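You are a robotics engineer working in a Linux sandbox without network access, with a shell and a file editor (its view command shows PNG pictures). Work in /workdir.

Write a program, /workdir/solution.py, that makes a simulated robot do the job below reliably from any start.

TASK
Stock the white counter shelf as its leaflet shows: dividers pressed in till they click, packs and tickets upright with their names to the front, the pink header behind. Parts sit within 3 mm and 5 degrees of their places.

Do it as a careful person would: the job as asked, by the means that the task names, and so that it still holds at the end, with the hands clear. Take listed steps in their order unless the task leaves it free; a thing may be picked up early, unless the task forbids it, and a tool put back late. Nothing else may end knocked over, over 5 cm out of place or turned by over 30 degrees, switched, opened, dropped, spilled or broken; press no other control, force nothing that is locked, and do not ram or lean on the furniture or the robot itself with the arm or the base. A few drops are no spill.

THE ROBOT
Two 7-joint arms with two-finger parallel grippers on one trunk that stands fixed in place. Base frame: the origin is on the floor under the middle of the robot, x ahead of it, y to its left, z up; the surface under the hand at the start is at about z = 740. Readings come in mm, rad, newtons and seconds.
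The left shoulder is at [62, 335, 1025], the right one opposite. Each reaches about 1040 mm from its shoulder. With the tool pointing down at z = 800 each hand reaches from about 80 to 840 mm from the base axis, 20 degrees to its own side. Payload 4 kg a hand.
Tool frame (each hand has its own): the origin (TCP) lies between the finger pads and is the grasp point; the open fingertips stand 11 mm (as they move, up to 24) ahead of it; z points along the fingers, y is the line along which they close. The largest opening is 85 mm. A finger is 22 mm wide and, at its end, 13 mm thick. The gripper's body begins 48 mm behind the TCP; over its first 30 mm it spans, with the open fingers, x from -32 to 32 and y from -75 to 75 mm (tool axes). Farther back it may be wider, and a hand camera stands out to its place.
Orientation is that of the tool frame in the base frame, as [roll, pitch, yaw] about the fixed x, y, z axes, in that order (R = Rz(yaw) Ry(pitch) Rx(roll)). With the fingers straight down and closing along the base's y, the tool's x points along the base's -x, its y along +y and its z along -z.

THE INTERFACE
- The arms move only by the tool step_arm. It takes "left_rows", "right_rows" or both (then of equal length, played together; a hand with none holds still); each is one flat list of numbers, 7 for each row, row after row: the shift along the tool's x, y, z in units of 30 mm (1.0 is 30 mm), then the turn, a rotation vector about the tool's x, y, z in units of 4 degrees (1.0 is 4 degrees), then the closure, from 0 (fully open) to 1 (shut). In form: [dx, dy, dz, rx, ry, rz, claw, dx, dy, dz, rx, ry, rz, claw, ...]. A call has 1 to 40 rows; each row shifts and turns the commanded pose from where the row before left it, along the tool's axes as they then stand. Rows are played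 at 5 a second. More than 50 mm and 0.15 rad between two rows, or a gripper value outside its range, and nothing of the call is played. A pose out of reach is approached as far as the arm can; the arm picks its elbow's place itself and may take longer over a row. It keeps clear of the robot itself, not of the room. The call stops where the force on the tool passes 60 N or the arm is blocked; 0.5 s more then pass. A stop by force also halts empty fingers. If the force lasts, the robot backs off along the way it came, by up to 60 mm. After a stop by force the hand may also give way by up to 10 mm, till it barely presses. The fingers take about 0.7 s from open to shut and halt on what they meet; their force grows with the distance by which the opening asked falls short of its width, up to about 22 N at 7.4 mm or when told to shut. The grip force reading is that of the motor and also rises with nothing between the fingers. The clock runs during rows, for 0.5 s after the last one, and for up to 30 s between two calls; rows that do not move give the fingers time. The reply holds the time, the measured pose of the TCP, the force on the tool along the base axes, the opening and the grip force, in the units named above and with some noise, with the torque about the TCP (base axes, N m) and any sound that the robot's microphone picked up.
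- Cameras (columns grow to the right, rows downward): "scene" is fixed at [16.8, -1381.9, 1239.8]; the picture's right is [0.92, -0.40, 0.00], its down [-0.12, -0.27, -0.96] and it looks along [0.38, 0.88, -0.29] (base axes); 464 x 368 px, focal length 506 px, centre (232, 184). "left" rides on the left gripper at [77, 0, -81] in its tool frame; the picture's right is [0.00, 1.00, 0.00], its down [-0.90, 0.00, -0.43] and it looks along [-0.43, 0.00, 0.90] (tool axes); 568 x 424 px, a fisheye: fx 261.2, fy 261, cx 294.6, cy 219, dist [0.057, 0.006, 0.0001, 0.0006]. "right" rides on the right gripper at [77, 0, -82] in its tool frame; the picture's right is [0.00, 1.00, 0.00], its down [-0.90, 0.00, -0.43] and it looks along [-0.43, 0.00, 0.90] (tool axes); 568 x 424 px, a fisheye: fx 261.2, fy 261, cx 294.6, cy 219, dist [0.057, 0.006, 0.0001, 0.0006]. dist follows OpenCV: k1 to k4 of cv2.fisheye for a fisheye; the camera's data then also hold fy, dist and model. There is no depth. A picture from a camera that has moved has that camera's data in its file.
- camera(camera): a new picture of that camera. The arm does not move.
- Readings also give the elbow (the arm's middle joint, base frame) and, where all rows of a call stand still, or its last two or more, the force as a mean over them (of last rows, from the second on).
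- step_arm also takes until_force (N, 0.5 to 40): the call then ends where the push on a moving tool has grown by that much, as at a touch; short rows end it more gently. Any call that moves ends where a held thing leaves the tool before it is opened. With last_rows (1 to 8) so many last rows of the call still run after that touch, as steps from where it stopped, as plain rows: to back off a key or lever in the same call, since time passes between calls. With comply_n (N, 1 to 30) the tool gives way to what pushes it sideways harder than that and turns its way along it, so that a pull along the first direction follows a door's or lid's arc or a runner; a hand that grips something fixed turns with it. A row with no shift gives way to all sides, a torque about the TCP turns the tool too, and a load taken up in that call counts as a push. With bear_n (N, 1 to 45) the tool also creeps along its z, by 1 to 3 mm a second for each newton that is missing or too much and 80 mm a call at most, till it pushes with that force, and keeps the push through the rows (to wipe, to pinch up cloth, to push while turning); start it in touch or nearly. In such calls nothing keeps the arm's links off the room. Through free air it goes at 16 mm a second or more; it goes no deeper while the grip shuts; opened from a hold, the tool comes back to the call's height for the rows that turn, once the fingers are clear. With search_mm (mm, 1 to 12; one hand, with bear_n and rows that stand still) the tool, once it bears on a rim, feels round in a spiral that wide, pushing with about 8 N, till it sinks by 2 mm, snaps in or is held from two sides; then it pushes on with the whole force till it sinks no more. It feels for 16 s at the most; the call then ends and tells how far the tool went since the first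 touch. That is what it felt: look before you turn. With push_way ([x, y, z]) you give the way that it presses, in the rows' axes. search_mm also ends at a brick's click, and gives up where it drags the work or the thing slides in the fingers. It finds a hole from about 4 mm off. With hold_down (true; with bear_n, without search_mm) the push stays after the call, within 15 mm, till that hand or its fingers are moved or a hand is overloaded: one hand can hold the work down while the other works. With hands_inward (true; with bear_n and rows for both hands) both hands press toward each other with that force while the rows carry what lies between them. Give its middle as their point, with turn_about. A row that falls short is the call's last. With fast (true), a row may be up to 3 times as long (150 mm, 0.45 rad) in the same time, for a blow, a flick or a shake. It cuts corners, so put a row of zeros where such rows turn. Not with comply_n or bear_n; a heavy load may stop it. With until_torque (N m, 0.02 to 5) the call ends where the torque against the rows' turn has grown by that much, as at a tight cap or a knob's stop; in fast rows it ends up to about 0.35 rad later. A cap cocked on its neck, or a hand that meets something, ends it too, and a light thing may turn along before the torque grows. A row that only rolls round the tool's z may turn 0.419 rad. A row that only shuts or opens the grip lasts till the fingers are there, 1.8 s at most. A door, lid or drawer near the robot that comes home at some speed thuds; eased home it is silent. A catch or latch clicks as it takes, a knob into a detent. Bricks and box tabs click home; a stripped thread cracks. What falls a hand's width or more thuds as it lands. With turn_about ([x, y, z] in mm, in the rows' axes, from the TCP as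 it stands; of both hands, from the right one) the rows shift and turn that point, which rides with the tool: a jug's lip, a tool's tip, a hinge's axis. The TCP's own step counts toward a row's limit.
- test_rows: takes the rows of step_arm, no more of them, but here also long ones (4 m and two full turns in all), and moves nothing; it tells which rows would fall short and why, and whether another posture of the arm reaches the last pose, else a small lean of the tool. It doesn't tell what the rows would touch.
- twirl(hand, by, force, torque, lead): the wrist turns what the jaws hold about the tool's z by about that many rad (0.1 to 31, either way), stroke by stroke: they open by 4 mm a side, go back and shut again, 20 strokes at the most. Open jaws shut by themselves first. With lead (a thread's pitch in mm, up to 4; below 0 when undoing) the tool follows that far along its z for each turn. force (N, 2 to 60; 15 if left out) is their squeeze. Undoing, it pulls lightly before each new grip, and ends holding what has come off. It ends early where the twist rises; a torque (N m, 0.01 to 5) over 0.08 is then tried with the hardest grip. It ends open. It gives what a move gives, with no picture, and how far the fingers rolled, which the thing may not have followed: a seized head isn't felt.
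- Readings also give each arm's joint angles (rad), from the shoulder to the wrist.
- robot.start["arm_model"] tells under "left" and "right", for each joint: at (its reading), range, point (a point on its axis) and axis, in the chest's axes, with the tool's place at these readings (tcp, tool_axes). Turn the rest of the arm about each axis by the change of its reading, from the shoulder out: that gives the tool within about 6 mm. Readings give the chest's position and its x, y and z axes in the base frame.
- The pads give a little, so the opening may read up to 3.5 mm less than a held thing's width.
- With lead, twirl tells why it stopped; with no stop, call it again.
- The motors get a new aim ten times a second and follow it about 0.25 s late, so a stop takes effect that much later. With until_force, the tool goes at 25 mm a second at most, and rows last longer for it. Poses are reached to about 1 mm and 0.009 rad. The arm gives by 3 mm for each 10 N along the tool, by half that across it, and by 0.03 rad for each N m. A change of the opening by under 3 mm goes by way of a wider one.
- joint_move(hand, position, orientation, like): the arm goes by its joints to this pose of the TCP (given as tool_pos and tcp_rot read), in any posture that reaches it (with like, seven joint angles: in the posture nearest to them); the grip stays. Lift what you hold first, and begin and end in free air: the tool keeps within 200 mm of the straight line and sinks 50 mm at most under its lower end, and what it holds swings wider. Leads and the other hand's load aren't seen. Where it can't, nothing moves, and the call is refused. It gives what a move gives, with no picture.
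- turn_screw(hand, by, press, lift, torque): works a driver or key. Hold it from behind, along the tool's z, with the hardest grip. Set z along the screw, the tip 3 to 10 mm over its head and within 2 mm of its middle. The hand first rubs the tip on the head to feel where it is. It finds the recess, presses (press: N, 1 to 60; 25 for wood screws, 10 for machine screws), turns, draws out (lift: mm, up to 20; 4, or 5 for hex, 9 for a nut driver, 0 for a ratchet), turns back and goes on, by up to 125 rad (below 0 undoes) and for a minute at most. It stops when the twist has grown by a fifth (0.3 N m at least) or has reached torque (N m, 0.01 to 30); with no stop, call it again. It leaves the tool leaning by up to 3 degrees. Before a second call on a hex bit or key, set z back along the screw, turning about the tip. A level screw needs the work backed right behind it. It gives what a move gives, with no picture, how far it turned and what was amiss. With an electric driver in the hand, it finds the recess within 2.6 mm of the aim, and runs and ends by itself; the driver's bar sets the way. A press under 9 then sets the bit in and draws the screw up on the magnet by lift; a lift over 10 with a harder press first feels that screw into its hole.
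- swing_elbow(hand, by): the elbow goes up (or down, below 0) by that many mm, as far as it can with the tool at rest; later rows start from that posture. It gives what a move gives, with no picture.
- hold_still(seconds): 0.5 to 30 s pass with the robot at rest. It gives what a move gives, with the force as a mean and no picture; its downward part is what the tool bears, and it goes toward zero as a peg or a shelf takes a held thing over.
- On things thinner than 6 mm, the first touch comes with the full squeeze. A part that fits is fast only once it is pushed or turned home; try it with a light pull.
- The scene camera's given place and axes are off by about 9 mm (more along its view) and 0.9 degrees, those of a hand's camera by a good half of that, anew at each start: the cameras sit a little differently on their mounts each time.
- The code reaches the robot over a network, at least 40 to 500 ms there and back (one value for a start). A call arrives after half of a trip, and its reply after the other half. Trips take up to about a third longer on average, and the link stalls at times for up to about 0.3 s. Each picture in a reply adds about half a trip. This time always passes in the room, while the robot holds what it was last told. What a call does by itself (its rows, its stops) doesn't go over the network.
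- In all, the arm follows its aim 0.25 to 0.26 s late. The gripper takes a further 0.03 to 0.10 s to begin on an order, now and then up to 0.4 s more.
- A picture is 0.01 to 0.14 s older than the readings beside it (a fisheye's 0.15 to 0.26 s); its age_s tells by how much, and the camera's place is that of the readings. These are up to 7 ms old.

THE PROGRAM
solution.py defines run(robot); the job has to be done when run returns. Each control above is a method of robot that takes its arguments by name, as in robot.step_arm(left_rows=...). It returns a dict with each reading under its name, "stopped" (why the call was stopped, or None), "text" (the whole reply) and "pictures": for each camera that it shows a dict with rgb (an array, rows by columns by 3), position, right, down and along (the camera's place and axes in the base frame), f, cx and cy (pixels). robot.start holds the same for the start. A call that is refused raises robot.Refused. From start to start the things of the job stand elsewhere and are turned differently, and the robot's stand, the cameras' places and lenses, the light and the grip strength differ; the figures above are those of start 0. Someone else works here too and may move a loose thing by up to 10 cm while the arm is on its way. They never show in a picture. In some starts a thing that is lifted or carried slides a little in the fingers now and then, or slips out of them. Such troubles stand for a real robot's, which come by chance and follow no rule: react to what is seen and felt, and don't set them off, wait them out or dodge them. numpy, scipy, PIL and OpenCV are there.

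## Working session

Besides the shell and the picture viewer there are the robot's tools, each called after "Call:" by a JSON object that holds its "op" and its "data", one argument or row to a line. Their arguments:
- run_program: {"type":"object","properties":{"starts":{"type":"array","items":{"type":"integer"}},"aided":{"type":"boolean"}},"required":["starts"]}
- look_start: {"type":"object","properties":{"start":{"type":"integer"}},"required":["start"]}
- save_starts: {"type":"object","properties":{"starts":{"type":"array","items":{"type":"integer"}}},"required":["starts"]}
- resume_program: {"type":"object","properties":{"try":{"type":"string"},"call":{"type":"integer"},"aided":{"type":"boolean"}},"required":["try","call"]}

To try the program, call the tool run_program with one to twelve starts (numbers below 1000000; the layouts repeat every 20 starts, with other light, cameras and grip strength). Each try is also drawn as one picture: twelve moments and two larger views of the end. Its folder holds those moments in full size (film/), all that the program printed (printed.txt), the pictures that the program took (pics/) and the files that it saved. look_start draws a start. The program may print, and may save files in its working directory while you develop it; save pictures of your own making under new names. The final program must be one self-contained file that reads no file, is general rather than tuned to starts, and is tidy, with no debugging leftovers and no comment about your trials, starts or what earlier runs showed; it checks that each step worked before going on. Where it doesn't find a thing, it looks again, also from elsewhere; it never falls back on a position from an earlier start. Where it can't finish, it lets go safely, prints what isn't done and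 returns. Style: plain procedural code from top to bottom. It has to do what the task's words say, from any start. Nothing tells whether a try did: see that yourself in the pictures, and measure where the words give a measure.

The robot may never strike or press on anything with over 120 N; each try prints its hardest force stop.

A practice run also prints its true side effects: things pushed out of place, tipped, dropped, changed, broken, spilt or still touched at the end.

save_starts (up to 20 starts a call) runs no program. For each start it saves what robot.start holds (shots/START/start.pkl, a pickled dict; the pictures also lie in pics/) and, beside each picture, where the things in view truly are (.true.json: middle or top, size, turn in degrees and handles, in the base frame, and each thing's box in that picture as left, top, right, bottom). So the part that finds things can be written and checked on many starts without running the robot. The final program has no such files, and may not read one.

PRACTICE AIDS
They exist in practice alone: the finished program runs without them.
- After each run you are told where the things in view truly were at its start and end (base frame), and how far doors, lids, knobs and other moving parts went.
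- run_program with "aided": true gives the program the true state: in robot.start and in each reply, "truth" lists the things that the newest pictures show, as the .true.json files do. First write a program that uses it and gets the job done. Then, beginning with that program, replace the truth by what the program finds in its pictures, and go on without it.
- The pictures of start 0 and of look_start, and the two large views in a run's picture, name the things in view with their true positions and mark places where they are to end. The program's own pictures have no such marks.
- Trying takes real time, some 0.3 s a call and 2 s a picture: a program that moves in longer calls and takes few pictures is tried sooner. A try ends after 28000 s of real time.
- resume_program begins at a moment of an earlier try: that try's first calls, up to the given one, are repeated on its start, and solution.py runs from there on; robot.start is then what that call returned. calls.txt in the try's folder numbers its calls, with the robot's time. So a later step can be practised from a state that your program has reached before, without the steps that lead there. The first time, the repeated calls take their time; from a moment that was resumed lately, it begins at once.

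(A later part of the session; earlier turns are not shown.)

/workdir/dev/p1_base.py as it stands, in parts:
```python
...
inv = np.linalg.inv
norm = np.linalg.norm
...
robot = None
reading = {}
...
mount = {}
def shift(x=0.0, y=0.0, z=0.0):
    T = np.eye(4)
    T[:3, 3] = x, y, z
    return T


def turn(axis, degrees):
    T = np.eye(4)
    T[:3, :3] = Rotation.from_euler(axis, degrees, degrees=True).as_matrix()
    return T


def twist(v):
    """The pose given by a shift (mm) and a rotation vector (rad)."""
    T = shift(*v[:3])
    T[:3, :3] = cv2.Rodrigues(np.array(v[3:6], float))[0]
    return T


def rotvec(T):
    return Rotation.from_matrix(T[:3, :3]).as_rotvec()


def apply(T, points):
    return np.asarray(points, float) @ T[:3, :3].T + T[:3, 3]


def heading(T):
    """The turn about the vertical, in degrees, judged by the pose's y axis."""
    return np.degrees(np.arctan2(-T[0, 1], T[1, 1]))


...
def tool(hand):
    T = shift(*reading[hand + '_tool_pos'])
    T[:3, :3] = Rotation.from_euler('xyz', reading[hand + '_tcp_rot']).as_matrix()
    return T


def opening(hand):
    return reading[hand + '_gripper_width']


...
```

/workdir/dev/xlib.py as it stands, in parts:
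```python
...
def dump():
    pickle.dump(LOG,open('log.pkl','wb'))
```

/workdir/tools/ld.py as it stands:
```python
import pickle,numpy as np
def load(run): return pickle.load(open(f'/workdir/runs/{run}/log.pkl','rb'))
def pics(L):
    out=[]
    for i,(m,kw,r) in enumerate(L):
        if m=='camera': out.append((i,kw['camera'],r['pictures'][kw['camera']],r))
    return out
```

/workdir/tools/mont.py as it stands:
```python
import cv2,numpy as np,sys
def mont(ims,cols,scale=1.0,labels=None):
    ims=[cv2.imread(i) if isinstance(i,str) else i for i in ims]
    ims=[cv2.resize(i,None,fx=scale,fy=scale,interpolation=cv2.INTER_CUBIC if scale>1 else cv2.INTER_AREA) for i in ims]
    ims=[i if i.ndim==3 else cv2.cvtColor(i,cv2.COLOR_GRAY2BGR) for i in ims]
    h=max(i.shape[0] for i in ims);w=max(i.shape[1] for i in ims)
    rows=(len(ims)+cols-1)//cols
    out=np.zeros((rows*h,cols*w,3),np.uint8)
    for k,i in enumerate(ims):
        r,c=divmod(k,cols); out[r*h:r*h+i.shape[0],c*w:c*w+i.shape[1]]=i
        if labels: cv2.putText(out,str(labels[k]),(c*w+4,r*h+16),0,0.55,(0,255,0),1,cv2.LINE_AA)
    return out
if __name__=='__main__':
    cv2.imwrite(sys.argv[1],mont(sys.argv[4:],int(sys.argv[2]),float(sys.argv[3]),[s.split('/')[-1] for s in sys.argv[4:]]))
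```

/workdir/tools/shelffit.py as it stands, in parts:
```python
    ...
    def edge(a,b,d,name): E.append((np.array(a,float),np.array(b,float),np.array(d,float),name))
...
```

```bash
cd /workdir; cat > tools/hist.py <<'E'
import sys;sys.path.insert(0,'/workdir/tools')
from ld import *
def hist(run,a,b,name,h='right'):
    L=load(run);last=None
    for i in range(a,b):
        m,kw,r=L[i]
        if r.get(h+'_tool_pos'): last=np.array(r[h+'_tool_pos'])
        c=[t for t in r.get('truth',[]) if name in t['name']]
        c=sorted(c,key=lambda t:np.linalg.norm(np.array(t['centre'])-last))[:1] if last is not None else c
        print(i,m[:6],len(kw.get(h+'_rows',[]))//7,r.get('t'),r.get(h+'_tool_pos'),r.get(h+'_gripper_width'),r.get(h+'_grasp_force'),[(t['centre'],t['yaw'],t['tilt']) for t in c],(r.get('stopped') or '')[:70],[l for l in r['text'].split('\n') if 'heard' in l or 'short' in l])
if __name__=='__main__': hist(sys.argv[1],int(sys.argv[2]),int(sys.argv[3]),sys.argv[4],*sys.argv[5:])
E
grep -n PICK runs/011_start1/notes.txt | head -5; grep PICK runs/011_start5/notes.txt | head -3
python tools/hist.py 011_start1 37 43 'yellow tr'; python tools/hist.py 011_start5 25 31 'white tr'; python tools/hist.py 011_start2 61 67 'black tr'; echo; python tools/hist.py 011_start8 2 14 div;python tools/hist.py 011_start8 25 31 'yellow tr'; echo; python tools/hist.py 011_start10 2 17 div; echo; python tools/hist.py 011_start9 1 6 div
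```

```text
1:[5] PICK lane divider 48.0 3.0
8:[17] PICK lane divider 48.0 3.1
15:[29] PICK white travel pack 78.0 43.7
23:[41] PICK yellow travel pack 66.0 0.1
30:[53] PICK blue travel pack 78.0 43.4
[5] PICK lane divider 48.0 3.5
[17] PICK lane divider 48.0 3.2
[29] PICK white travel pack 78.0 0.0
37 step_a 10 85.0 [393.6, -350.2, 947.7] 62.3 0.0 [([617.0, -472.0, 776.0], -109.0, 0)]  []
38 step_a 13 88.3 [617.7, -471.3, 934.4] 62.3 0.1 [([617.0, -472.0, 776.0], -109.0, 0)]  []
39 camera 0 None None None None [([617.0, -472.0, 776.0], -109.0, 0)]  []
40 step_a 12 91.7 [617.8, -471.8, 807.3] 63.3 0.0 [([678.0, -504.0, 762.0], -111.0, 90)]  []
41 step_a 2 93.3 [617.6, -471.9, 807.0] 0.1 30.5 [([678.0, -504.0, 762.0], -111.0, 90)]  []
42 step_a 10 96.0 [617.6, -473.4, 935.6] 0.1 30.4 [([678.0, -504.0, 762.0], -111.0, 90)]  []
25 step_a 10 56.0 [424.6, -206.2, 917.5] 23.9 0.1 [([515.0, -385.0, 776.0], -116.0, 0)]  []
26 step_a 16 59.8 [515.6, -384.8, 947.4] 61.8 0.0 [([515.0, -385.0, 776.0], -116.0, 0)]  []
27 camera 0 None None None None [([515.0, -385.0, 776.0], -116.0, 0)]  []
28 step_a 12 63.6 [515.5, -384.9, 820.3] 65.5 0.7 [([552.0, -412.0, 779.0], -110.0, 15)]  []
29 step_a 2 65.6 [515.2, -384.6, 818.6] 0.0 20.1 [([559.0, -418.0, 762.0], -114.0, 90)]  []
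30 step_a 10 68.2 [514.3, -385.9, 948.4] 0.0 20.5 [([559.0, -418.0, 762.0], -114.0, 90)]  []
61 step_a 10 141.8 [434.9, -451.4, 948.3] 62.5 0.1 [([575.0, -364.0, 776.0], -66.0, 0)]  []
62 step_a 19 146.2 [575.1, -363.6, 935.4] 62.5 0.1 [([575.0, -364.0, 776.0], -66.0, 0)]  []
63 camera 0 None None None None [([575.0, -364.0, 776.0], -66.0, 0)]  []
64 step_a 12 149.9 [575.6, -364.1, 826.8] 66.1 14.2 [([539.0, -345.0, 776.0], -66.0, 0)]  []
65 step_a 2 151.5 [585.0, -362.8, 835.4] 0.0 32.3 [([570.0, -332.0, 776.0], -66.0, 0)] stopped in row 2 (right hand): the force on the tool passed its limit  []
66 step_a 10 154.1 [575.1, -363.7, 934.6] 0.0 32.3 [([570.0, -332.0, 776.0], -66.0, 0)]  []

2 step_a 29 10.2 [366.0, -96.2, 918.2] 24.1 0.0 [([366.0, -96.0, 766.0], -79.0, 0)]  []
3 camera 0 None None None None [([366.0, -96.0, 766.0], -79.0, 0)]  []
4 step_a 12 13.8 [366.1, -95.8, 787.6] 24.1 0.1 [([366.0, -96.0, 766.0], -79.0, 0)]  []
5 step_a 2 15.3 [366.1, -95.7, 787.7] 3.3 34.6 [([366.0, -96.0, 766.0], -79.0, 0)]  []
6 step_a 10 17.6 [365.5, -96.4, 909.6] 0.0 30.9 [([365.0, -96.0, 766.0], -79.0, 0)] stopped in row 8 (right hand): the held thing left the tool; the comma []
7 step_a 10 20.4 [362.9, -154.6, 917.8] 24.1 0.1 [([363.0, -154.0, 766.0], -99.0, 0)]  []
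8 camera 0 None None None None [([363.0, -154.0, 766.0], -99.0, 0)]  []
9 step_a 12 23.9 [362.0, -153.6, 787.6] 24.1 0.0 [([363.0, -154.0, 766.0], -99.0, 0)]  []
10 step_a 2 25.4 [362.1, -153.6, 787.7] 3.3 34.8 [([363.0, -154.0, 766.0], -99.0, 0)]  []
11 step_a 10 28.2 [363.6, -153.9, 918.1] 0.0 32.3 [([362.0, -169.0, 764.0], -99.0, 33)]  ['heard: thud']
12 step_a 8 29.2 [363.4, -154.0, 917.9] 0.0 32.3 [([365.0, -96.0, 766.0], -79.0, 0)] stopped in row 1 (right hand): the held thing left the tool; the comma []
13 step_a 21 34.2 [484.7, -372.2, 947.4] 62.4 0.0 [([359.0, -183.0, 748.0], -100.0, 85)]  []
25 step_a 12 62.3 [604.4, -501.4, 935.8] 62.5 0.0 [([605.0, -502.0, 776.0], 59.0, 0)]  []
26 camera 0 None None None None [([605.0, -502.0, 776.0], 59.0, 0)]  []
27 step_a 12 65.9 [605.3, -503.0, 804.7] 62.5 0.1 [([605.0, -502.0, 776.0], 59.0, 0)]  []
28 step_a 2 67.5 [605.9, -502.2, 805.4] 43.0 39.9 [([606.0, -502.0, 776.0], 59.0, 0)]  []
29 step_a 10 70.5 [604.6, -502.2, 935.8] 0.4 20.6 [([607.0, -504.0, 776.0], 59.0, 0)] stopped in row 10 (right hand): the held thing left the tool; the comm ['heard: thud']
30 step_a 17 74.7 [444.4, -466.9, 947.7] 61.9 0.0 [([607.0, -504.0, 776.0], 59.0, 0)]  []

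2 step_a 30 9.8 [291.8, -133.0, 918.1] 23.4 0.1 [([291.0, -133.0, 766.0], -90.0, 0)]  []
3 camera 0 None None None None [([291.0, -133.0, 766.0], -90.0, 0)]  []
4 step_a 11 12.7 [290.2, -132.1, 788.0] 23.4 0.1 [([291.0, -133.0, 766.0], -90.0, 0)]  []
5 step_a 2 14.1 [290.2, -132.1, 788.0] 3.2 18.0 [([291.0, -132.0, 766.0], -90.0, 0)]  []
6 step_a 10 16.2 [289.6, -134.2, 910.2] 0.0 18.9 [([291.0, -135.0, 766.0], -90.0, 0)] stopped in row 8 (right hand): the held thing left the tool; the comma []
7 step_a 9 18.7 [292.0, -211.5, 918.1] 23.8 0.0 [([292.0, -212.0, 766.0], -86.0, 0)]  []
8 camera 0 None None None None [([292.0, -212.0, 766.0], -86.0, 0)]  []
9 step_a 12 21.8 [291.1, -211.8, 788.8] 23.8 0.0 [([292.0, -212.0, 766.0], -86.0, 0)]  []
10 step_a 2 23.1 [291.2, -211.7, 788.8] 2.9 18.4 [([292.0, -212.0, 766.0], -86.0, 0)]  []
11 step_a 10 25.7 [292.7, -212.8, 917.2] 2.9 18.4 [([294.0, -213.0, 894.0], -86.0, 0)]  []
12 step_a 10 28.3 [321.5, -123.9, 918.5] 2.9 18.5 [([322.0, -124.0, 896.0], -86.0, 1)]  []
13 step_a 3 29.4 [321.9, -123.0, 917.3] 2.9 18.7 [([323.0, -123.0, 894.0], -86.0, 1)]  []
14 step_a 10 32.0 [292.3, -212.8, 918.7] 2.9 18.4 [([293.0, -213.0, 896.0], -86.0, 0)]  []
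15 step_a 10 34.6 [292.3, -210.5, 814.7] 0.1 13.0 [([292.0, -212.0, 766.0], -86.0, 1)]  ['heard: thud']
16 step_a 11 35.5 [292.7, -210.9, 815.3] 0.1 13.1 [([293.0, -212.0, 766.0], -86.0, 0)] stopped in row 2 (right hand): the force on the tool changed by as muc []

1 step_a 0 4.1 [503.8, -373.3, 1004.7] 85.3 0.1 [([314.0, -260.0, 766.0], -89.0, 0)]  []
2 step_a 31 7.0 [438.3, -312.9, 974.2] 23.4 0.1 [([314.0, -260.0, 766.0], -89.0, 0)]  ['right hand out of reach, approached as far as the arm can: row 11 (row 11: joint 6, 7 at its end (1 is at the shoulder); short by 6.0 mm and 0.087 rad)']
3 camera 0 None None None None [([314.0, -260.0, 766.0], -89.0, 0)]  []
4 step_a 32 8.3 [433.5, -314.1, 973.0] 23.4 0.0 [([314.0, -260.0, 766.0], -89.0, 0)]  ['right hand out of reach, approached as far as the arm can: row 3 (row 3: joint 6, 7 at its end (1 is at the shoulder); short by 5.0 mm and 0.07 rad)']
5 step_a 2 9.6 [433.5, -314.1, 973.1] 0.1 31.0 [([314.0, -260.0, 766.0], -89.0, 0)]  []
```

```bash
cd /workdir; python - <<'E'
import pickle,numpy as np
for s in range(0,24):
    d=pickle.load(open(f'shots/{s}/start.pkl','rb'))
    print(s,d['right_tool_pos'],np.round(d['right_tcp_rot'],2).tolist(),np.round(d['right_joint angles'],2).tolist(),'|',d['left_tool_pos'],np.round(d['left_joint angles'],2).tolist())
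for h in('right','left'):
    m=d['arm_model'][h];print(h,{k:v for k,v in m.items() if k!='joints'})
    for j in m['joints']: print(j)
print(d['chest position'])
import sys;sys.path.insert(0,'tools')
from ld import *
L=load('011_start9')
for i in (0,1,2,4): print(L[i][2]['right_joint angles'],L[i][2]['right_tcp_rot'],L[i][2]['right_elbow'])
E
```

```text
0 [476.4, -261.7, 1077.2] [3.14, 0.0, -3.14] [-0.62, 0.6, -1.39, 1.42, 0.59, 1.6, 2.42] | [454.4, 70.3, 1028.1] [0.37, 0.43, -0.33, 1.39, 0.14, 1.34, 2.44]
1 [482.3, -250.7, 1007.7] [3.14, 0.0, -3.14] [-0.55, 0.6, -1.21, 1.57, 0.56, 1.37, 2.42] | [432.7, 155.9, 1098.9] [0.02, 0.28, -0.57, 1.4, 0.15, 1.5, 2.56]
2 [529.7, -120.3, 1016.4] [3.14, 0.0, -3.14] [0.05, 0.6, -0.68, 1.25, 0.37, 1.41, 2.45] | [468.9, 274.8, 1083.2] [-0.46, 0.35, -0.85, 1.44, 0.26, 1.47, 2.76]
3 [479.6, -256.2, 1035.9] [-3.14, 0.0, -3.14] [-0.58, 0.57, -1.25, 1.52, 0.55, 1.44, 2.45] | [435.5, 147.6, 1069.3] [0.15, 0.29, -0.41, 1.47, 0.12, 1.41, 2.58]
4 [479.7, -255.4, 1069.6] [-3.14, 0.0, -3.14] [-0.59, 0.61, -1.37, 1.43, 0.59, 1.57, 2.41] | [438.4, 138.8, 1045.6] [-0.06, 0.38, -0.76, 1.5, 0.26, 1.36, 2.42]
5 [509.3, -189.3, 1026.7] [3.14, 0.0, 3.14] [-0.22, 0.55, -0.9, 1.39, 0.43, 1.4, 2.48] | [417.3, 193.1, 1092.4] [-0.03, 0.2, -0.49, 1.51, 0.09, 1.46, 2.68]
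6 [498.3, -217.3, 1032.0] [3.14, 0.0, 3.14] [-0.39, 0.57, -1.09, 1.44, 0.5, 1.43, 2.44] | [436.1, 146.5, 1059.5] [-0.06, 0.35, -0.74, 1.48, 0.23, 1.4, 2.46]
7 [505.4, -199.8, 1018.9] [-3.14, 0.0, 3.14] [-0.26, 0.54, -0.9, 1.43, 0.42, 1.37, 2.49] | [421.0, 184.9, 1099.0] [0.0, 0.22, -0.48, 1.47, 0.1, 1.48, 2.66]
8 [490.8, -233.5, 1027.9] [3.14, 0.0, 3.14] [-0.45, 0.56, -1.11, 1.48, 0.5, 1.41, 2.46] | [507.0, 195.5, 1043.9] [-0.11, 0.46, -0.64, 1.36, 0.27, 1.4, 2.62]
9 [503.8, -373.3, 1004.7] [3.14, 0.0, -3.14] [0.52, 0.46, 0.95, 1.57, -0.39, 1.31, -2.67] | [537.8, 79.0, 997.9] [0.22, 0.64, -0.52, 1.19, 0.3, 1.38, 2.44]
10 [488.9, -237.4, 1020.5] [3.14, 0.0, 3.14] [-0.43, 0.52, -1.02, 1.51, 0.45, 1.36, 2.52] | [488.6, 238.2, 1017.6] [-0.52, 0.65, -1.28, 1.52, 0.62, 1.44, 2.36]
11 [505.5, -454.2, 1036.1] [-3.14, 0.0, -3.14] [0.35, 0.5, 1.02, 1.44, -0.43, 1.43, -2.47] | [375.0, 28.0, 1019.0] [0.7, 0.33, -0.09, 1.54, 0.03, 1.27, 2.35]
12 [512.9, -356.2, 1021.4] [3.14, 0.0, -3.14] [0.63, 0.52, 1.11, 1.51, -0.47, 1.4, -2.63] | [449.2, 97.6, 1060.1] [0.26, 0.38, -0.42, 1.37, 0.15, 1.42, 2.47]
13 [440.1, -319.2, 1053.3] [-3.14, 0.0, -3.14] [-0.89, 0.65, -1.59, 1.61, 0.65, 1.55, 2.42] | [515.4, 171.6, 1026.8] [-0.12, 0.54, -0.78, 1.35, 0.37, 1.4, 2.5]
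14 [428.3, -167.5, 1098.3] [3.14, 0.0, -3.14] [-0.16, 0.3, -0.8, 1.43, 0.22, 1.5, 2.52] | [426.6, 171.2, 1078.6] [-0.08, 0.27, -0.65, 1.49, 0.17, 1.43, 2.57]
15 [411.7, -205.1, 1088.0] [-3.14, 0.0, -3.14] [-0.56, 0.37, -1.27, 1.54, 0.35, 1.49, 2.43] | [433.7, 152.2, 1084.7] [-0.05, 0.32, -0.7, 1.43, 0.2, 1.47, 2.5]
16 [445.7, -113.2, 1096.3] [3.14, 0.0, -3.14] [0.13, 0.36, -0.58, 1.31, 0.2, 1.52, 2.46] | [414.5, 199.5, 1086.2] [0.02, 0.18, -0.4, 1.54, 0.07, 1.43, 2.72]
17 [423.4, -179.9, 1097.6] [3.14, 0.0, 3.14] [-0.23, 0.28, -0.84, 1.46, 0.21, 1.49, 2.54] | [512.5, 180.2, 1016.8] [-0.1, 0.51, -0.68, 1.39, 0.32, 1.35, 2.55]
18 [488.9, -237.5, 997.4] [-3.14, 0.0, 3.14] [-0.47, 0.59, -1.12, 1.56, 0.55, 1.34, 2.43] | [499.2, 214.8, 1036.3] [-0.28, 0.49, -0.87, 1.42, 0.37, 1.4, 2.55]
19 [539.9, -442.5, 1006.1] [-3.14, 0.0, -3.14] [0.3, 0.58, 0.92, 1.4, -0.46, 1.39, -2.52] | [458.9, 29.5, 993.3] [0.63, 0.49, -0.03, 1.38, 0.01, 1.27, 2.49]
20 [473.0, -268.0, 1056.0] [3.14, 0.0, -3.14] [-0.65, 0.6, -1.37, 1.49, 0.59, 1.52, 2.43] | [531.9, 110.8, 1007.2] [0.15, 0.59, -0.51, 1.25, 0.28, 1.37, 2.5]
21 [490.6, -234.0, 1048.5] [3.14, 0.0, -3.14] [-0.47, 0.56, -1.16, 1.44, 0.51, 1.48, 2.46] | [514.6, 174.8, 995.7] [-0.18, 0.59, -0.86, 1.42, 0.45, 1.33, 2.44]
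22 [446.0, -112.3, 1075.2] [3.14, 0.0, -3.14] [0.18, 0.36, -0.48, 1.37, 0.17, 1.46, 2.48] | [494.5, 224.9, 1031.0] [-0.13, 0.4, -0.54, 1.47, 0.21, 1.33, 2.72]
23 [462.3, -286.1, 1084.8] [3.14, 0.0, 3.14] [-0.72, 0.54, -1.38, 1.45, 0.52, 1.57, 2.51] | [449.8, 95.1, 1097.1] [0.29, 0.37, -0.39, 1.26, 0.14, 1.53, 2.48]
right {'at': [-0.71785, 0.53617, -1.37916, 1.45246, 0.52569, 1.57481, 2.51362], 'range': [[-3.05433, 3.05433], [-2.19911, 2.19911], [-3.05433, 3.05433], [0.03491, 2.53073], [-3.05433, 3.05433], [-2.04204, 2.04204], [-3.05433, 3.05433]], 'point': [[60.0, -330.0, -128.4], [56.5, -334.0, 0.0], [133.2, -409.5, 180.9], [210.9, -475.8, 364.9], [376.3, -348.9, 369.1], [461.9, -286.5, 369.6], [461.9, -286.3, 202.2]], 'axis': [[0.0, 0.0, 1.0], [0.6578, 0.7532, 0.0], [-0.3848, 0.336, -0.8597], [-0.5104, 0.6986, 0.5015], [-0.8091, -0.5876, -0.0048], [-0.5876, 0.8091, -0.0004], [-0.0009, -0.0002, 1.0]], 'slides': [False, False, False, False, False, False, False], 'tcp': [462.1, -286.3, 60.1], 'tool_axes': [[-1.0, -0.0001, -0.0009], [-0.0001, 1.0, 0.0002], [0.0009, 0.0002, -1.0]]}Traceback (most recent call last):
  File "<stdin>", line 7, in <module>
KeyError: 'joints'
```

```bash
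cd /workdir; python - <<'E'
import sys;sys.path.insert(0,'tools')
from ld import *;from geo import *;from mont import mont;import cv2,glob
L=load('010_start0');P=pics(L)
print({k:v for k,v in P[0][2].items() if k!='rgb'})
out=[]
for i,(x0,y0,x1,y1) in ((1,(20,80,300,290)),(5,(210,150,400,350)),(12,(200,130,400,330))):
    out.append(cv2.resize(P[i][2]['rgb'][y0:y1,x0:x1,::-1],None,fx=4,fy=4,interpolation=cv2.INTER_CUBIC))
L=load('009_start0');P=pics(L)
out.append(cv2.resize(P[8][2]['rgb'][0:200,170:450,::-1],None,fx=4,fy=4,interpolation=cv2.INTER_CUBIC))
cv2.imwrite('view/a.png',mont(out,2,.85))
E
```

```text
{'position': array([ 232.5, -165. ,  979.5]), 'right': array([ 0.2223,  0.975 , -0.0051]), 'down': array([ 0.8807, -0.1985,  0.4301]), 'along': array([ 0.4183, -0.1   , -0.9027]), 'f': 261.2, 'cx': 294.6, 'cy': 219.0, 'fy': 261.0, 'dist': array([0.057 , 0.006 , 0.0001, 0.0006]), 'model': 'fisheye', 'age_s': 0.229}
```

View /workdir/view/a.png

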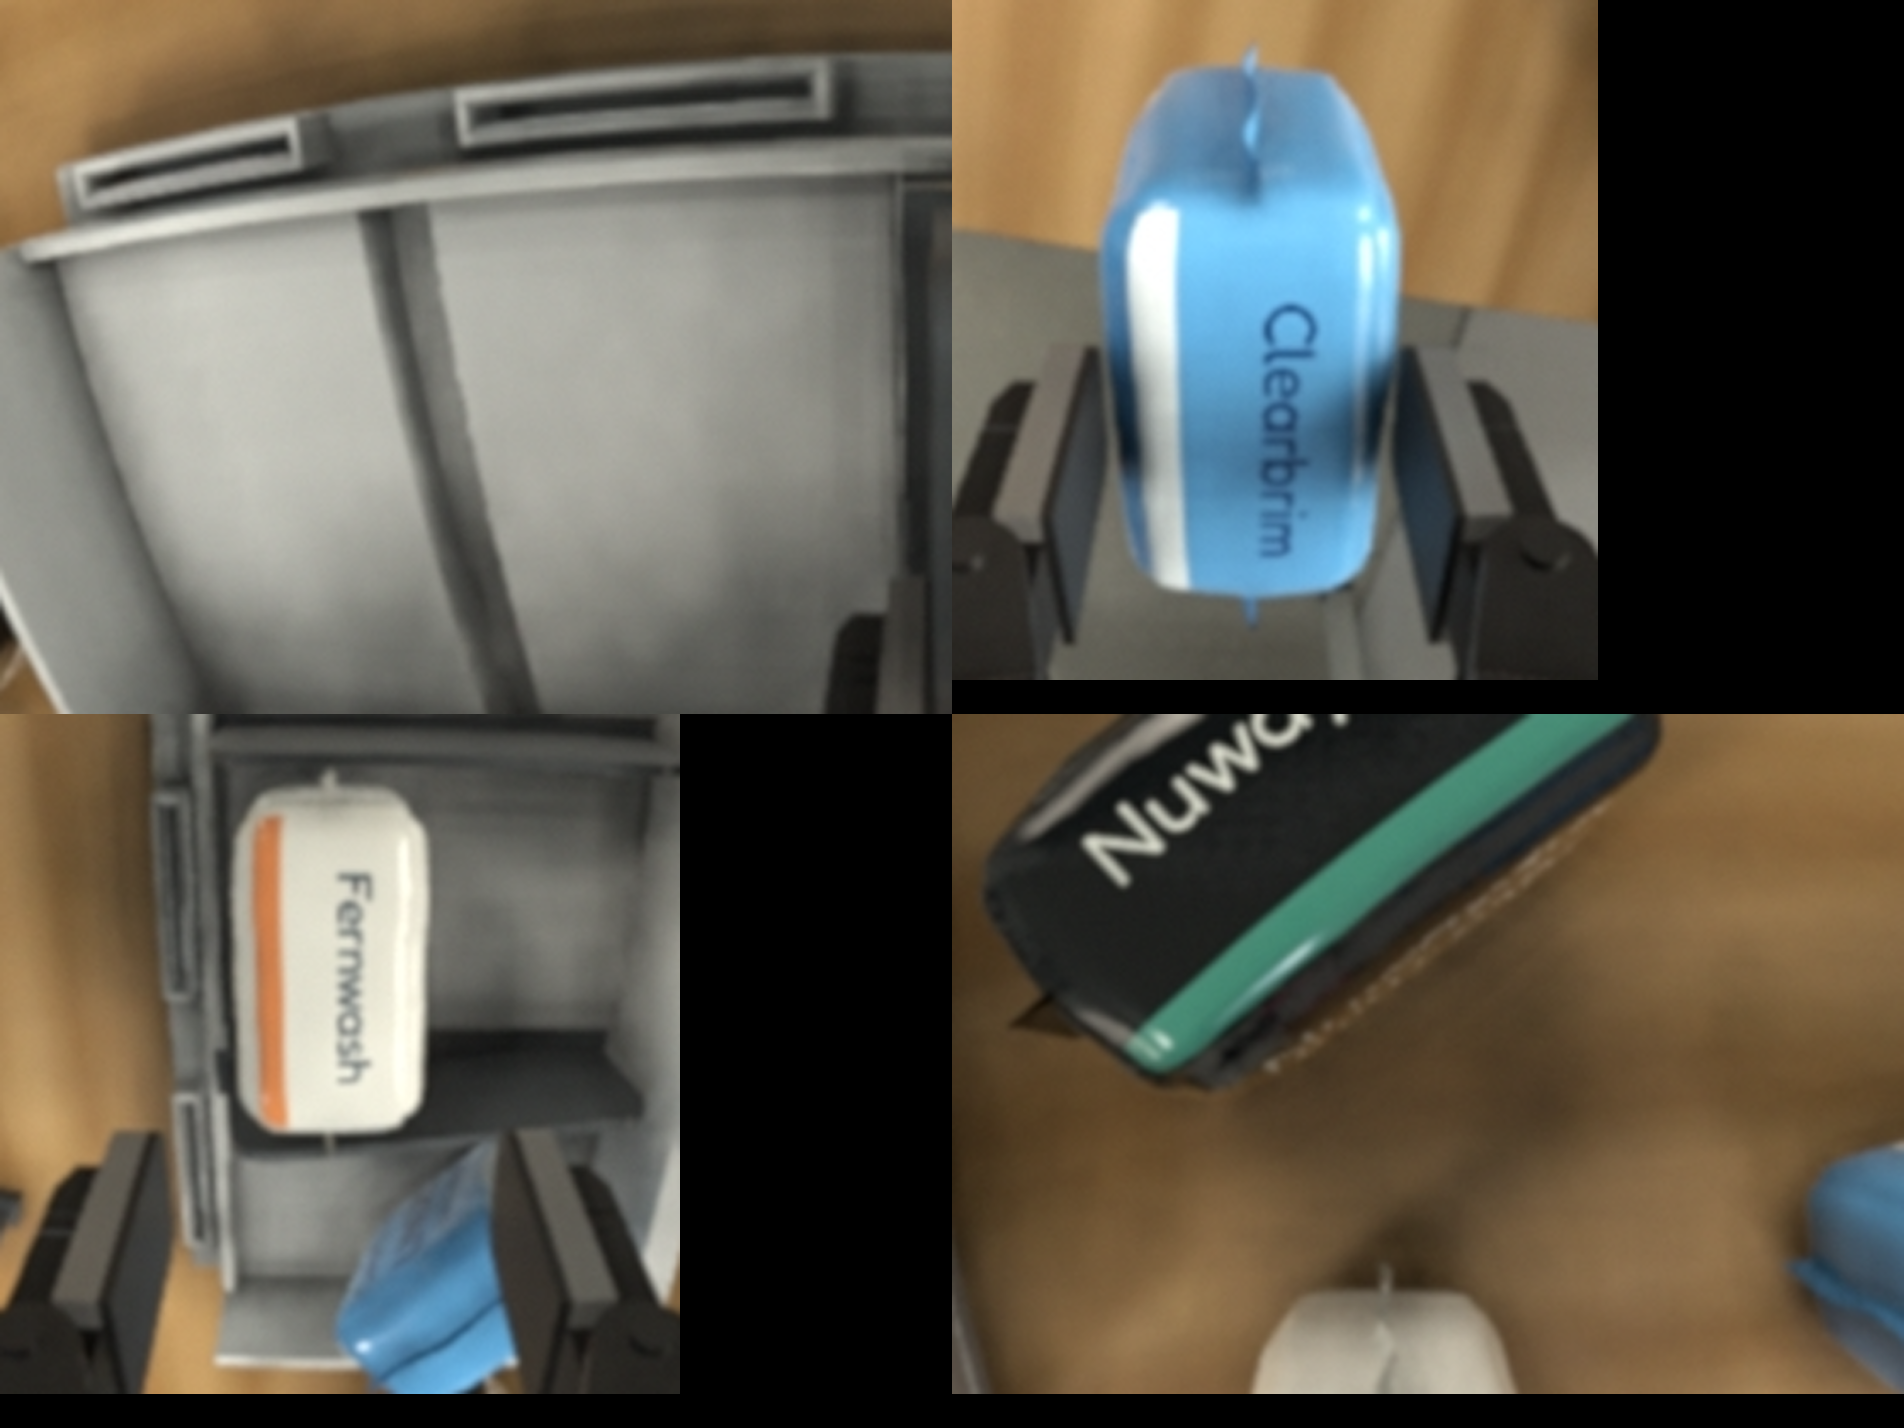

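```bash
cd /workdir; cat > dev/p2_see.py <<'E'
TABLE = 740.0
LANES = {'white': -144.0, 'yellow': -48.0, 'blue': 48.0, 'black': 144.0}
CORNERS = np.array([[x, y, z] for x in (0, 1) for y in (0, 1) for z in (0, 1)])


def box(x0, x1, y0, y1, z0, z1):
    return np.array([[x0, y0, z0], [x1, y1, z1]], float)


def corners(b):
    return b[0] + CORNERS * (b[1] - b[0])


SHELF_WALLS = [box(-196, 196, -80.5, 73.5, 0, 10), box(-196, 196, -66.5, -62.5, 0, 28),
               box(-196, -192, -66.5, 62.5, 0, 60), box(192, 196, -66.5, 62.5, 0, 60),
               box(-196, 196, 62.5, 73.5, 0, 75), box(-93.7, 93.7, 62.5, 73.5, 0, 91)]
SHELF_WALLS += [box(u - 31.4, u + 31.4, -79.9, -70.1, 0, 22) for u in LANES.values()]
SHELF_SLOTS = [box(-91.2, 91.2, 64.8, 71.2, 75, 91)]
SHELF_SLOTS += [box(u - 28.8, u + 28.8, -77.3, -72.7, 11, 22) for u in LANES.values()]
SHELF_BOXES = SHELF_WALLS + [box(-192, 192, -62.5, 62.5, 0, 24)]


def gripper_boxes(width):
    """Boxes in the tool frame that hold the fingers, their links and the gripper's body."""
    w = width / 2
    tip = 24.3 - 57 * (1 - np.sqrt(1 - ((w - 6) / 57) ** 2))
    side = [box(-11, 11, w, w + 13.5, tip - 20, tip), box(-11, 11, w, w + 17, tip - 40, tip - 20),
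            box(-14, 14, w, w + 34, tip - 58, tip - 38), box(-20, 20, 0.6 * w, w + 14, tip - 70, tip - 40),
            box(-20, 20, 0, 75, -100, tip - 62)]
    return side + [b[::-1] * [0, -1, 0] + b * [1, 0, 1] for b in side] + [box(-38, 38, -45, 45, -150, -70)]


def look(hand):
    picture = robot.camera(camera=hand)['pictures'][hand]
    pose = shift(*picture['position'])
    pose[:3, :3] = Rotation.from_matrix(np.c_[picture['right'], picture['down'], picture['along']]).as_matrix()
    return {'hand': hand, 'pose': pose, 'picture': picture, 'image': picture['rgb'].astype(np.float32),
            'tool': tool(hand), 'opening': opening(hand)}


def eye(view):
    return view['pose'] @ mount[view['hand']]


def project(view, points, camera=None):
    picture = view['picture']
    p = apply(inv(eye(view) if camera is None else camera), points)
    r = np.hypot(p[..., 0], p[..., 1]) + 1e-9
    angle = np.arctan2(r, p[..., 2])
    scale = angle * np.polyval([*picture['dist'][::-1], 1], angle ** 2) / r
    return p[..., :2] * scale[..., None] * [picture['f'], picture['fy']] + [picture['cx'] - 0.5, picture['cy'] - 0.5]


def sample(image, pixels, mode=cv2.INTER_LINEAR):
    return cv2.remap(image, pixels.astype(np.float32), None, mode)


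def hidden(points, origin, pose, boxes, margin=0.25):
    """Which points one of the boxes hides from the origin."""
    p, boxes = apply(inv(pose), points)[:, None], np.array(boxes)
    way = apply(inv(pose), origin) - p + 1e-9
    a, b = (boxes[:, 0] + margin - p) / way, (boxes[:, 1] - margin - p) / way
    enter, leave = np.minimum(a, b).max(2), np.maximum(a, b).min(2)
    return ((leave > np.maximum(enter, 0)) & (enter < 1)).any(1)


def clear_pixels(view):
    """A mask of the pixels that show neither the gripper nor the dark rim of the lens."""
    if 'clear' not in view:
        picture = view['picture']
        mask = np.zeros(picture['rgb'].shape[:2], np.uint8)
        cv2.circle(mask, (round(picture['cx']), round(picture['cy'])), round(1.1 * picture['f']), 1, -1)
        for b in gripper_boxes(view['opening']):
            c = corners(b)
            pixels = project(view, apply(view['tool'], (c[:, None] + c[None]).reshape(-1, 3) / 2))
            cv2.fillConvexPoly(mask, cv2.convexHull(np.round(pixels).astype(np.int32)), 0)
        view['clear'] = cv2.erode(mask, np.ones((5, 5), np.uint8))
    return view['clear']


def spread(ends, step):
    """Points along the segments between pairs of ends, each with its segment's direction."""
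    points, ways = [], []
    for a, b in ends:
        count = int(norm(b - a) / step + 0.5)
        points += [a + (b - a) * (i + 0.5) / count for i in range(count)]
        ways += [(b - a) / norm(b - a)] * count
    return np.reshape(points, (-1, 3)), np.reshape(ways, (-1, 3))


def shelf_rims():
    """Points on the shelf's upper edges, directed so that the bright top face lies to their left."""
    ends = []
    for boxes, order in ((SHELF_WALLS, [1, 5, 7, 3]), (SHELF_SLOTS, [3, 7, 5, 1])):
        for b in boxes:
            ring = corners(b)[order]
            ends += zip(ring, np.roll(ring, -1, 0))
    points, ways = spread(ends, 6)
    beside = points + np.cross(ways, [0, 0, 1]) - [0, 0, 0.5]
    walls = np.array(SHELF_BOXES)
    covered = ((beside[:, None] > walls[:, 0]) & (beside[:, None] < walls[:, 1])).all(2).any(1)
    covered[-len(spread(ends[-4 * len(SHELF_SLOTS):], 6)[0]):] = False
    return points[~covered], ways[~covered]


def find_edges(view, points, ways, reach, slide=0, rising=False):
    """Looks across each predicted edge point for the picture's edge.

    With slide, the whole outline is first shifted by up to so many pixels to where it fits best.
    Gives the edge pixels, the directions across them and which of them were found."""
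    pixels = project(view, points)
    along = project(view, points + ways) - pixels
    along /= norm(along, axis=1, keepdims=True) + 1e-9
    across = along[:, ::-1] * [1, -1]
    steps = np.arange(-4 * (reach + slide) - 2, 4 * (reach + slide) + 3) / 4
    lines = pixels[:, None] + steps[:, None] * across[:, None]
    colours = sum(sample(view['image'], lines + k * along[:, None], cv2.INTER_CUBIC) for k in (-1, 0, 1)) / 3
    change = colours[:, 4:] - colours[:, :-4]
    strength = change[..., 2].clip(0) if rising else norm(change, axis=2) / np.sqrt(3)
    clear = sample(clear_pixels(view), lines[:, 2:-2], cv2.INTER_NEAREST)
    strength *= clear
    steps, rows = steps[2:-2], np.arange(len(points))
    expected = np.zeros(len(points))
    if slide:
        shifts = np.mgrid[-slide:slide + 1, -slide:slide + 1].reshape(2, -1).T
        shifts = shifts[norm(shifts, axis=1) <= slide]
        index = np.round(4 * (shifts @ across.T - steps[0])).astype(int)
        expected = across @ shifts[np.sqrt(strength)[rows, index].sum(1).argmax()]
    near = abs(steps - expected[:, None]) < reach
    k = (strength * near).argmax(1).clip(1, len(steps) - 2)
    before, peak, after = (strength[rows, k + i] for i in (-1, 0, 1))
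    offset = steps[k] + 0.125 * (before - after) / (before - 2 * peak + after - 1e-9)
    seen = (clear | ~near).all(1)
    found = seen & (peak > 4) & (peak > before) & (peak >= after)
    return pixels + offset[:, None] * across, across, found, seen


def solve(errors, start, give, scale):
    """Robust least squares; give tells how far each unknown may be expected to lie from zero."""
    x, free = np.array(start, float), np.flatnonzero(give)
    prior = (0.7 / np.asarray(give, float)[free]) ** 2
    for _ in range(4):
        e = errors(x)
        J = np.array([(errors(x + 1e-5 * d) - e) / 1e-5 for d in np.eye(len(x))[free]]).T
        weighted = J.T / (1 + (e / scale) ** 2)
        x[free] -= np.linalg.solve(weighted @ J + np.diag(prior), weighted @ e + prior * x[free])
    return x, errors(x)


def fit_shelf(views, guess):
    """Fits the shelf's pose, and with it how the cameras of these views sit on their mounts."""
    points, ways = shelf_rims()
    x = np.zeros(18)
    give = [30, 30, 0, 0, 0, 0.2] + [4, 4, 4, 0.01, 0.01, 0.01] * 2
    for slide, reach in ((16, 3), (6, 3), (0, 2), (0, 2), (0, 1.5)):
        pose, matches, count = guess @ twist(x), [], 0
        for view in views:
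            origin = eye(view)[:3, 3]
            shown = ~hidden(apply(pose, points), origin, pose, SHELF_BOXES) & (origin[2] > TABLE + points[:, 2])
            pixels, across, found, seen = find_edges(view, apply(pose, points[shown]), ways[shown] @ pose[:3, :3].T,
                                                     reach, slide, rising=True)
            matches.append((view, points[shown][found], pixels[found], across[found]))
            count += seen.sum()

        def errors(x):
            mounts = {'right': twist(x[6:12]), 'left': twist(x[12:])}
            return np.concatenate([((project(v, apply(guess @ twist(x), p), v['pose'] @ mounts[v['hand']]) - q) * n).sum(1)
                                   for v, p, q, n in matches])

        x, e = solve(errors, x, give, 0.2 * reach + 0.1 * slide)
        mount.update(right=twist(x[6:12]), left=twist(x[12:]))
    return guess @ twist(x), (abs(e) < 1).sum() / max(count, 1)
E
cat > tools/lib.py <<'E'
import sys,types,pickle,os
sys.path.insert(0,'/workdir/tools')
from ld import *
from mont import mont
import cv2
def module(parts=('p1_base','p2_see')):
    M=types.ModuleType('M'); src='\n\n'.join(open(f'/workdir/dev/{p}.py').read() for p in parts)
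    open('/tmp/M.py','w').write(src); exec(compile(src,'/tmp/M.py','exec'),M.__dict__); M.note=lambda *a:None; return M
class Fake:
    def __init__(s,r): s.r=r
    def camera(s,camera): return s.r
def views_of(M,L):
    V=[]
    for h in M.HANDS: M.mount[h]=np.eye(4)
    for i,(m,kw,r) in enumerate(L):
        if 'right_tool_pos' in r: M.reading.clear(); M.reading.update(r)
        if m=='camera' and kw['camera']!='scene':
            M.robot=Fake(r); v=M.look(kw['camera']); v['i']=i; v['truth']=r.get('truth'); V.append(v)
    return V
def all_truth(L):
    d={}
    for m,kw,r in L:
        for t in r.get('truth',[]): d[(t['name'],tuple(t['centre']))]=t
    return list(d.values())
def draw(M,v,pts,scale=1.5,col=(0,0,255),im=None,r=.9):
    if im is None: im=cv2.resize(v['picture']['rgb'][...,::-1],None,fx=scale,fy=scale,interpolation=cv2.INTER_CUBIC)
    for p in (M.project(v,pts) if pts.shape[1]==3 else pts):
        if abs(p).max()<3000: cv2.circle(im,tuple(np.round(((p+.5)*scale-.5)*16).astype(int).tolist()),int(r*16),col,-1,cv2.LINE_AA,4)
    return im
SURVEY=['008_start%d'%s for s in(14,15,22,33,39,45,48,52)]
np.set_printoptions(suppress=True,linewidth=200,precision=3)
E
cat > tools/t1.py <<'E'
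from lib import *
import time
M=module()
for run in SURVEY:
    L=load(run);V=views_of(M,L);t=[t for t in all_truth(L) if 'shelf' in t['name']][0]
    G=M.shift(*t['centre'][:2],740)@M.turn('z',t['yaw'])@M.shift(0,2,0)
    res=[]
    for idx in([2,3,5,6,7],[15,16,17],[2,3,5,6,7,15,16,17]):
        for h in M.HANDS: M.mount[h]=np.eye(4)
        t0=time.time();S,q=M.fit_shelf([V[i] for i in idx],G@M.twist([3,-3,0,0,0,.02]))
        h='left' if idx[0]==15 else 'right'
        print(run,len(idx),(M.inv(G)@S)[:2,3],round(M.heading(S)-t['yaw'],2),round(q,2),M.mount[h][:3,3],M.rotvec(M.mount[h])*1000,round(time.time()-t0,1))
    pickle.dump((S,dict(M.mount)),open(f'/workdir/runs/{run}/cal.pkl','wb'))
out=[]
P,W=M.shelf_rims()
for i in(2,5,6,16):
    v=V[i];ok=~M.hidden(M.apply(S,P),M.eye(v)[:3,3],S,M.SHELF_BOXES)
    im=draw(M,v,M.apply(S,P[ok]));c=cv2.resize(M.clear_pixels(v),None,fx=1.5,fy=1.5);im[...,1][c==0]+=60;out.append(im)
cv2.imwrite('/workdir/view/a.png',mont(out,2))
E
cd tools; python t1.py
```

```text
008_start14 5 [0.557 1.098] 0.29 0.89 [-2.455 -0.04  -4.701] [ 7.213 -6.402 -2.913] 1.2
008_start14 3 [21.686 -2.703] -0.62 0.62 [-7.662  3.423 -1.362] [ 5.757 11.939 19.333] 0.5
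008_start14 8 [0.588 1.021] 0.36 0.78 [-2.612  0.03  -4.657] [ 7.405 -5.891 -3.417] 1.1
008_start15 5 [0.063 0.76 ] 0.24 0.93 [ 0.584  3.241 -5.394] [ 6.899 -0.456 -8.994] 1.1
008_start15 3 [ 1.59  -0.258] 0.26 0.85 [-2.236  4.973 -7.68 ] [-8.893  0.969  1.618] 0.6
008_start15 8 [0.072 0.739] 0.26 0.8 [ 0.526  3.225 -5.375] [ 6.842 -0.243 -9.169] 1.2
008_start22 5 [0.631 0.728] 0.35 0.95 [ 2.565  0.344 -8.698] [ 0.007  2.271 -6.052] 0.9
008_start22 3 [-0.169  3.498] 2.47 0.7 [-1.285 -6.489  0.618] [-26.297  22.923 -23.811] 0.5
008_start22 8 [0.597 0.638] 0.46 0.88 [ 2.477  0.129 -8.763] [-0.823  2.796 -7.006] 1.3
008_start33 5 [ 0.22 -0.3 ] -0.37 0.91 [ 3.141 -1.901 -0.175] [5.874 0.095 0.644] 0.9
008_start33 3 [-0.161 -3.939] -1.57 0.64 [-4.884 -4.553  0.763] [-6.524 18.754 28.575] 0.5
008_start33 8 [ 0.207 -0.322] -0.35 0.8 [ 3.107 -1.913 -0.167] [5.832 0.228 0.433] 1.2
008_start39 5 [  4.141 -13.415] 2.04 0.59 [-15.797  -8.826  -8.658] [ 15.428   6.858 -27.178] 0.8
008_start39 3 [ 1.907 -1.707] 0.16 0.64 [-1.591  4.917  0.454] [ 3.253 18.141 12.822] 0.6
008_start39 8 [ 0.333 -1.376] 0.26 0.77 [ -2.552  -1.503 -12.822] [6.862 0.916 3.527] 1.4
008_start45 5 [0.355 0.912] -0.42 0.95 [2.202 4.52  0.897] [ 4.862  2.654 -2.962] 0.8
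008_start45 3 [ 0.352 -1.333] 0.09 0.52 [ 4.355 -4.326 -5.211] [-38.885 -22.437  -8.663] 0.4
008_start45 8 [0.258 0.844] -0.35 0.9 [2.128 4.481 0.914] [ 4.82   2.973 -3.641] 1.3
008_start48 5 [1.014 1.145] 0.32 0.88 [ 1.868  0.98  -0.399] [-1.315 -3.364  7.049] 0.9
008_start48 3 [ 1.675 -1.706] -0.06 0.94 [ 2.616 -6.662 -3.493] [0.59  0.417 9.393] 0.4
008_start48 8 [1.01  0.863] 0.6 0.83 [ 1.517  1.368 -0.204] [ 0.238 -1.064  3.827] 1.5
008_start52 5 [ 2.959 13.993] 0.08 0.82 [ 3.111 16.252  6.988] [-2.167  5.159 -3.367] 1.0
008_start52 3 [6.136 1.746] 0.42 0.72 [-1.392 -2.945 -7.008] [-1.783  1.881  1.018] 0.6
008_start52 8 [1.161 0.8  ] 0.11 0.9 [-0.298  4.338  1.198] [-2.448  4.894 -3.841] 1.6
```

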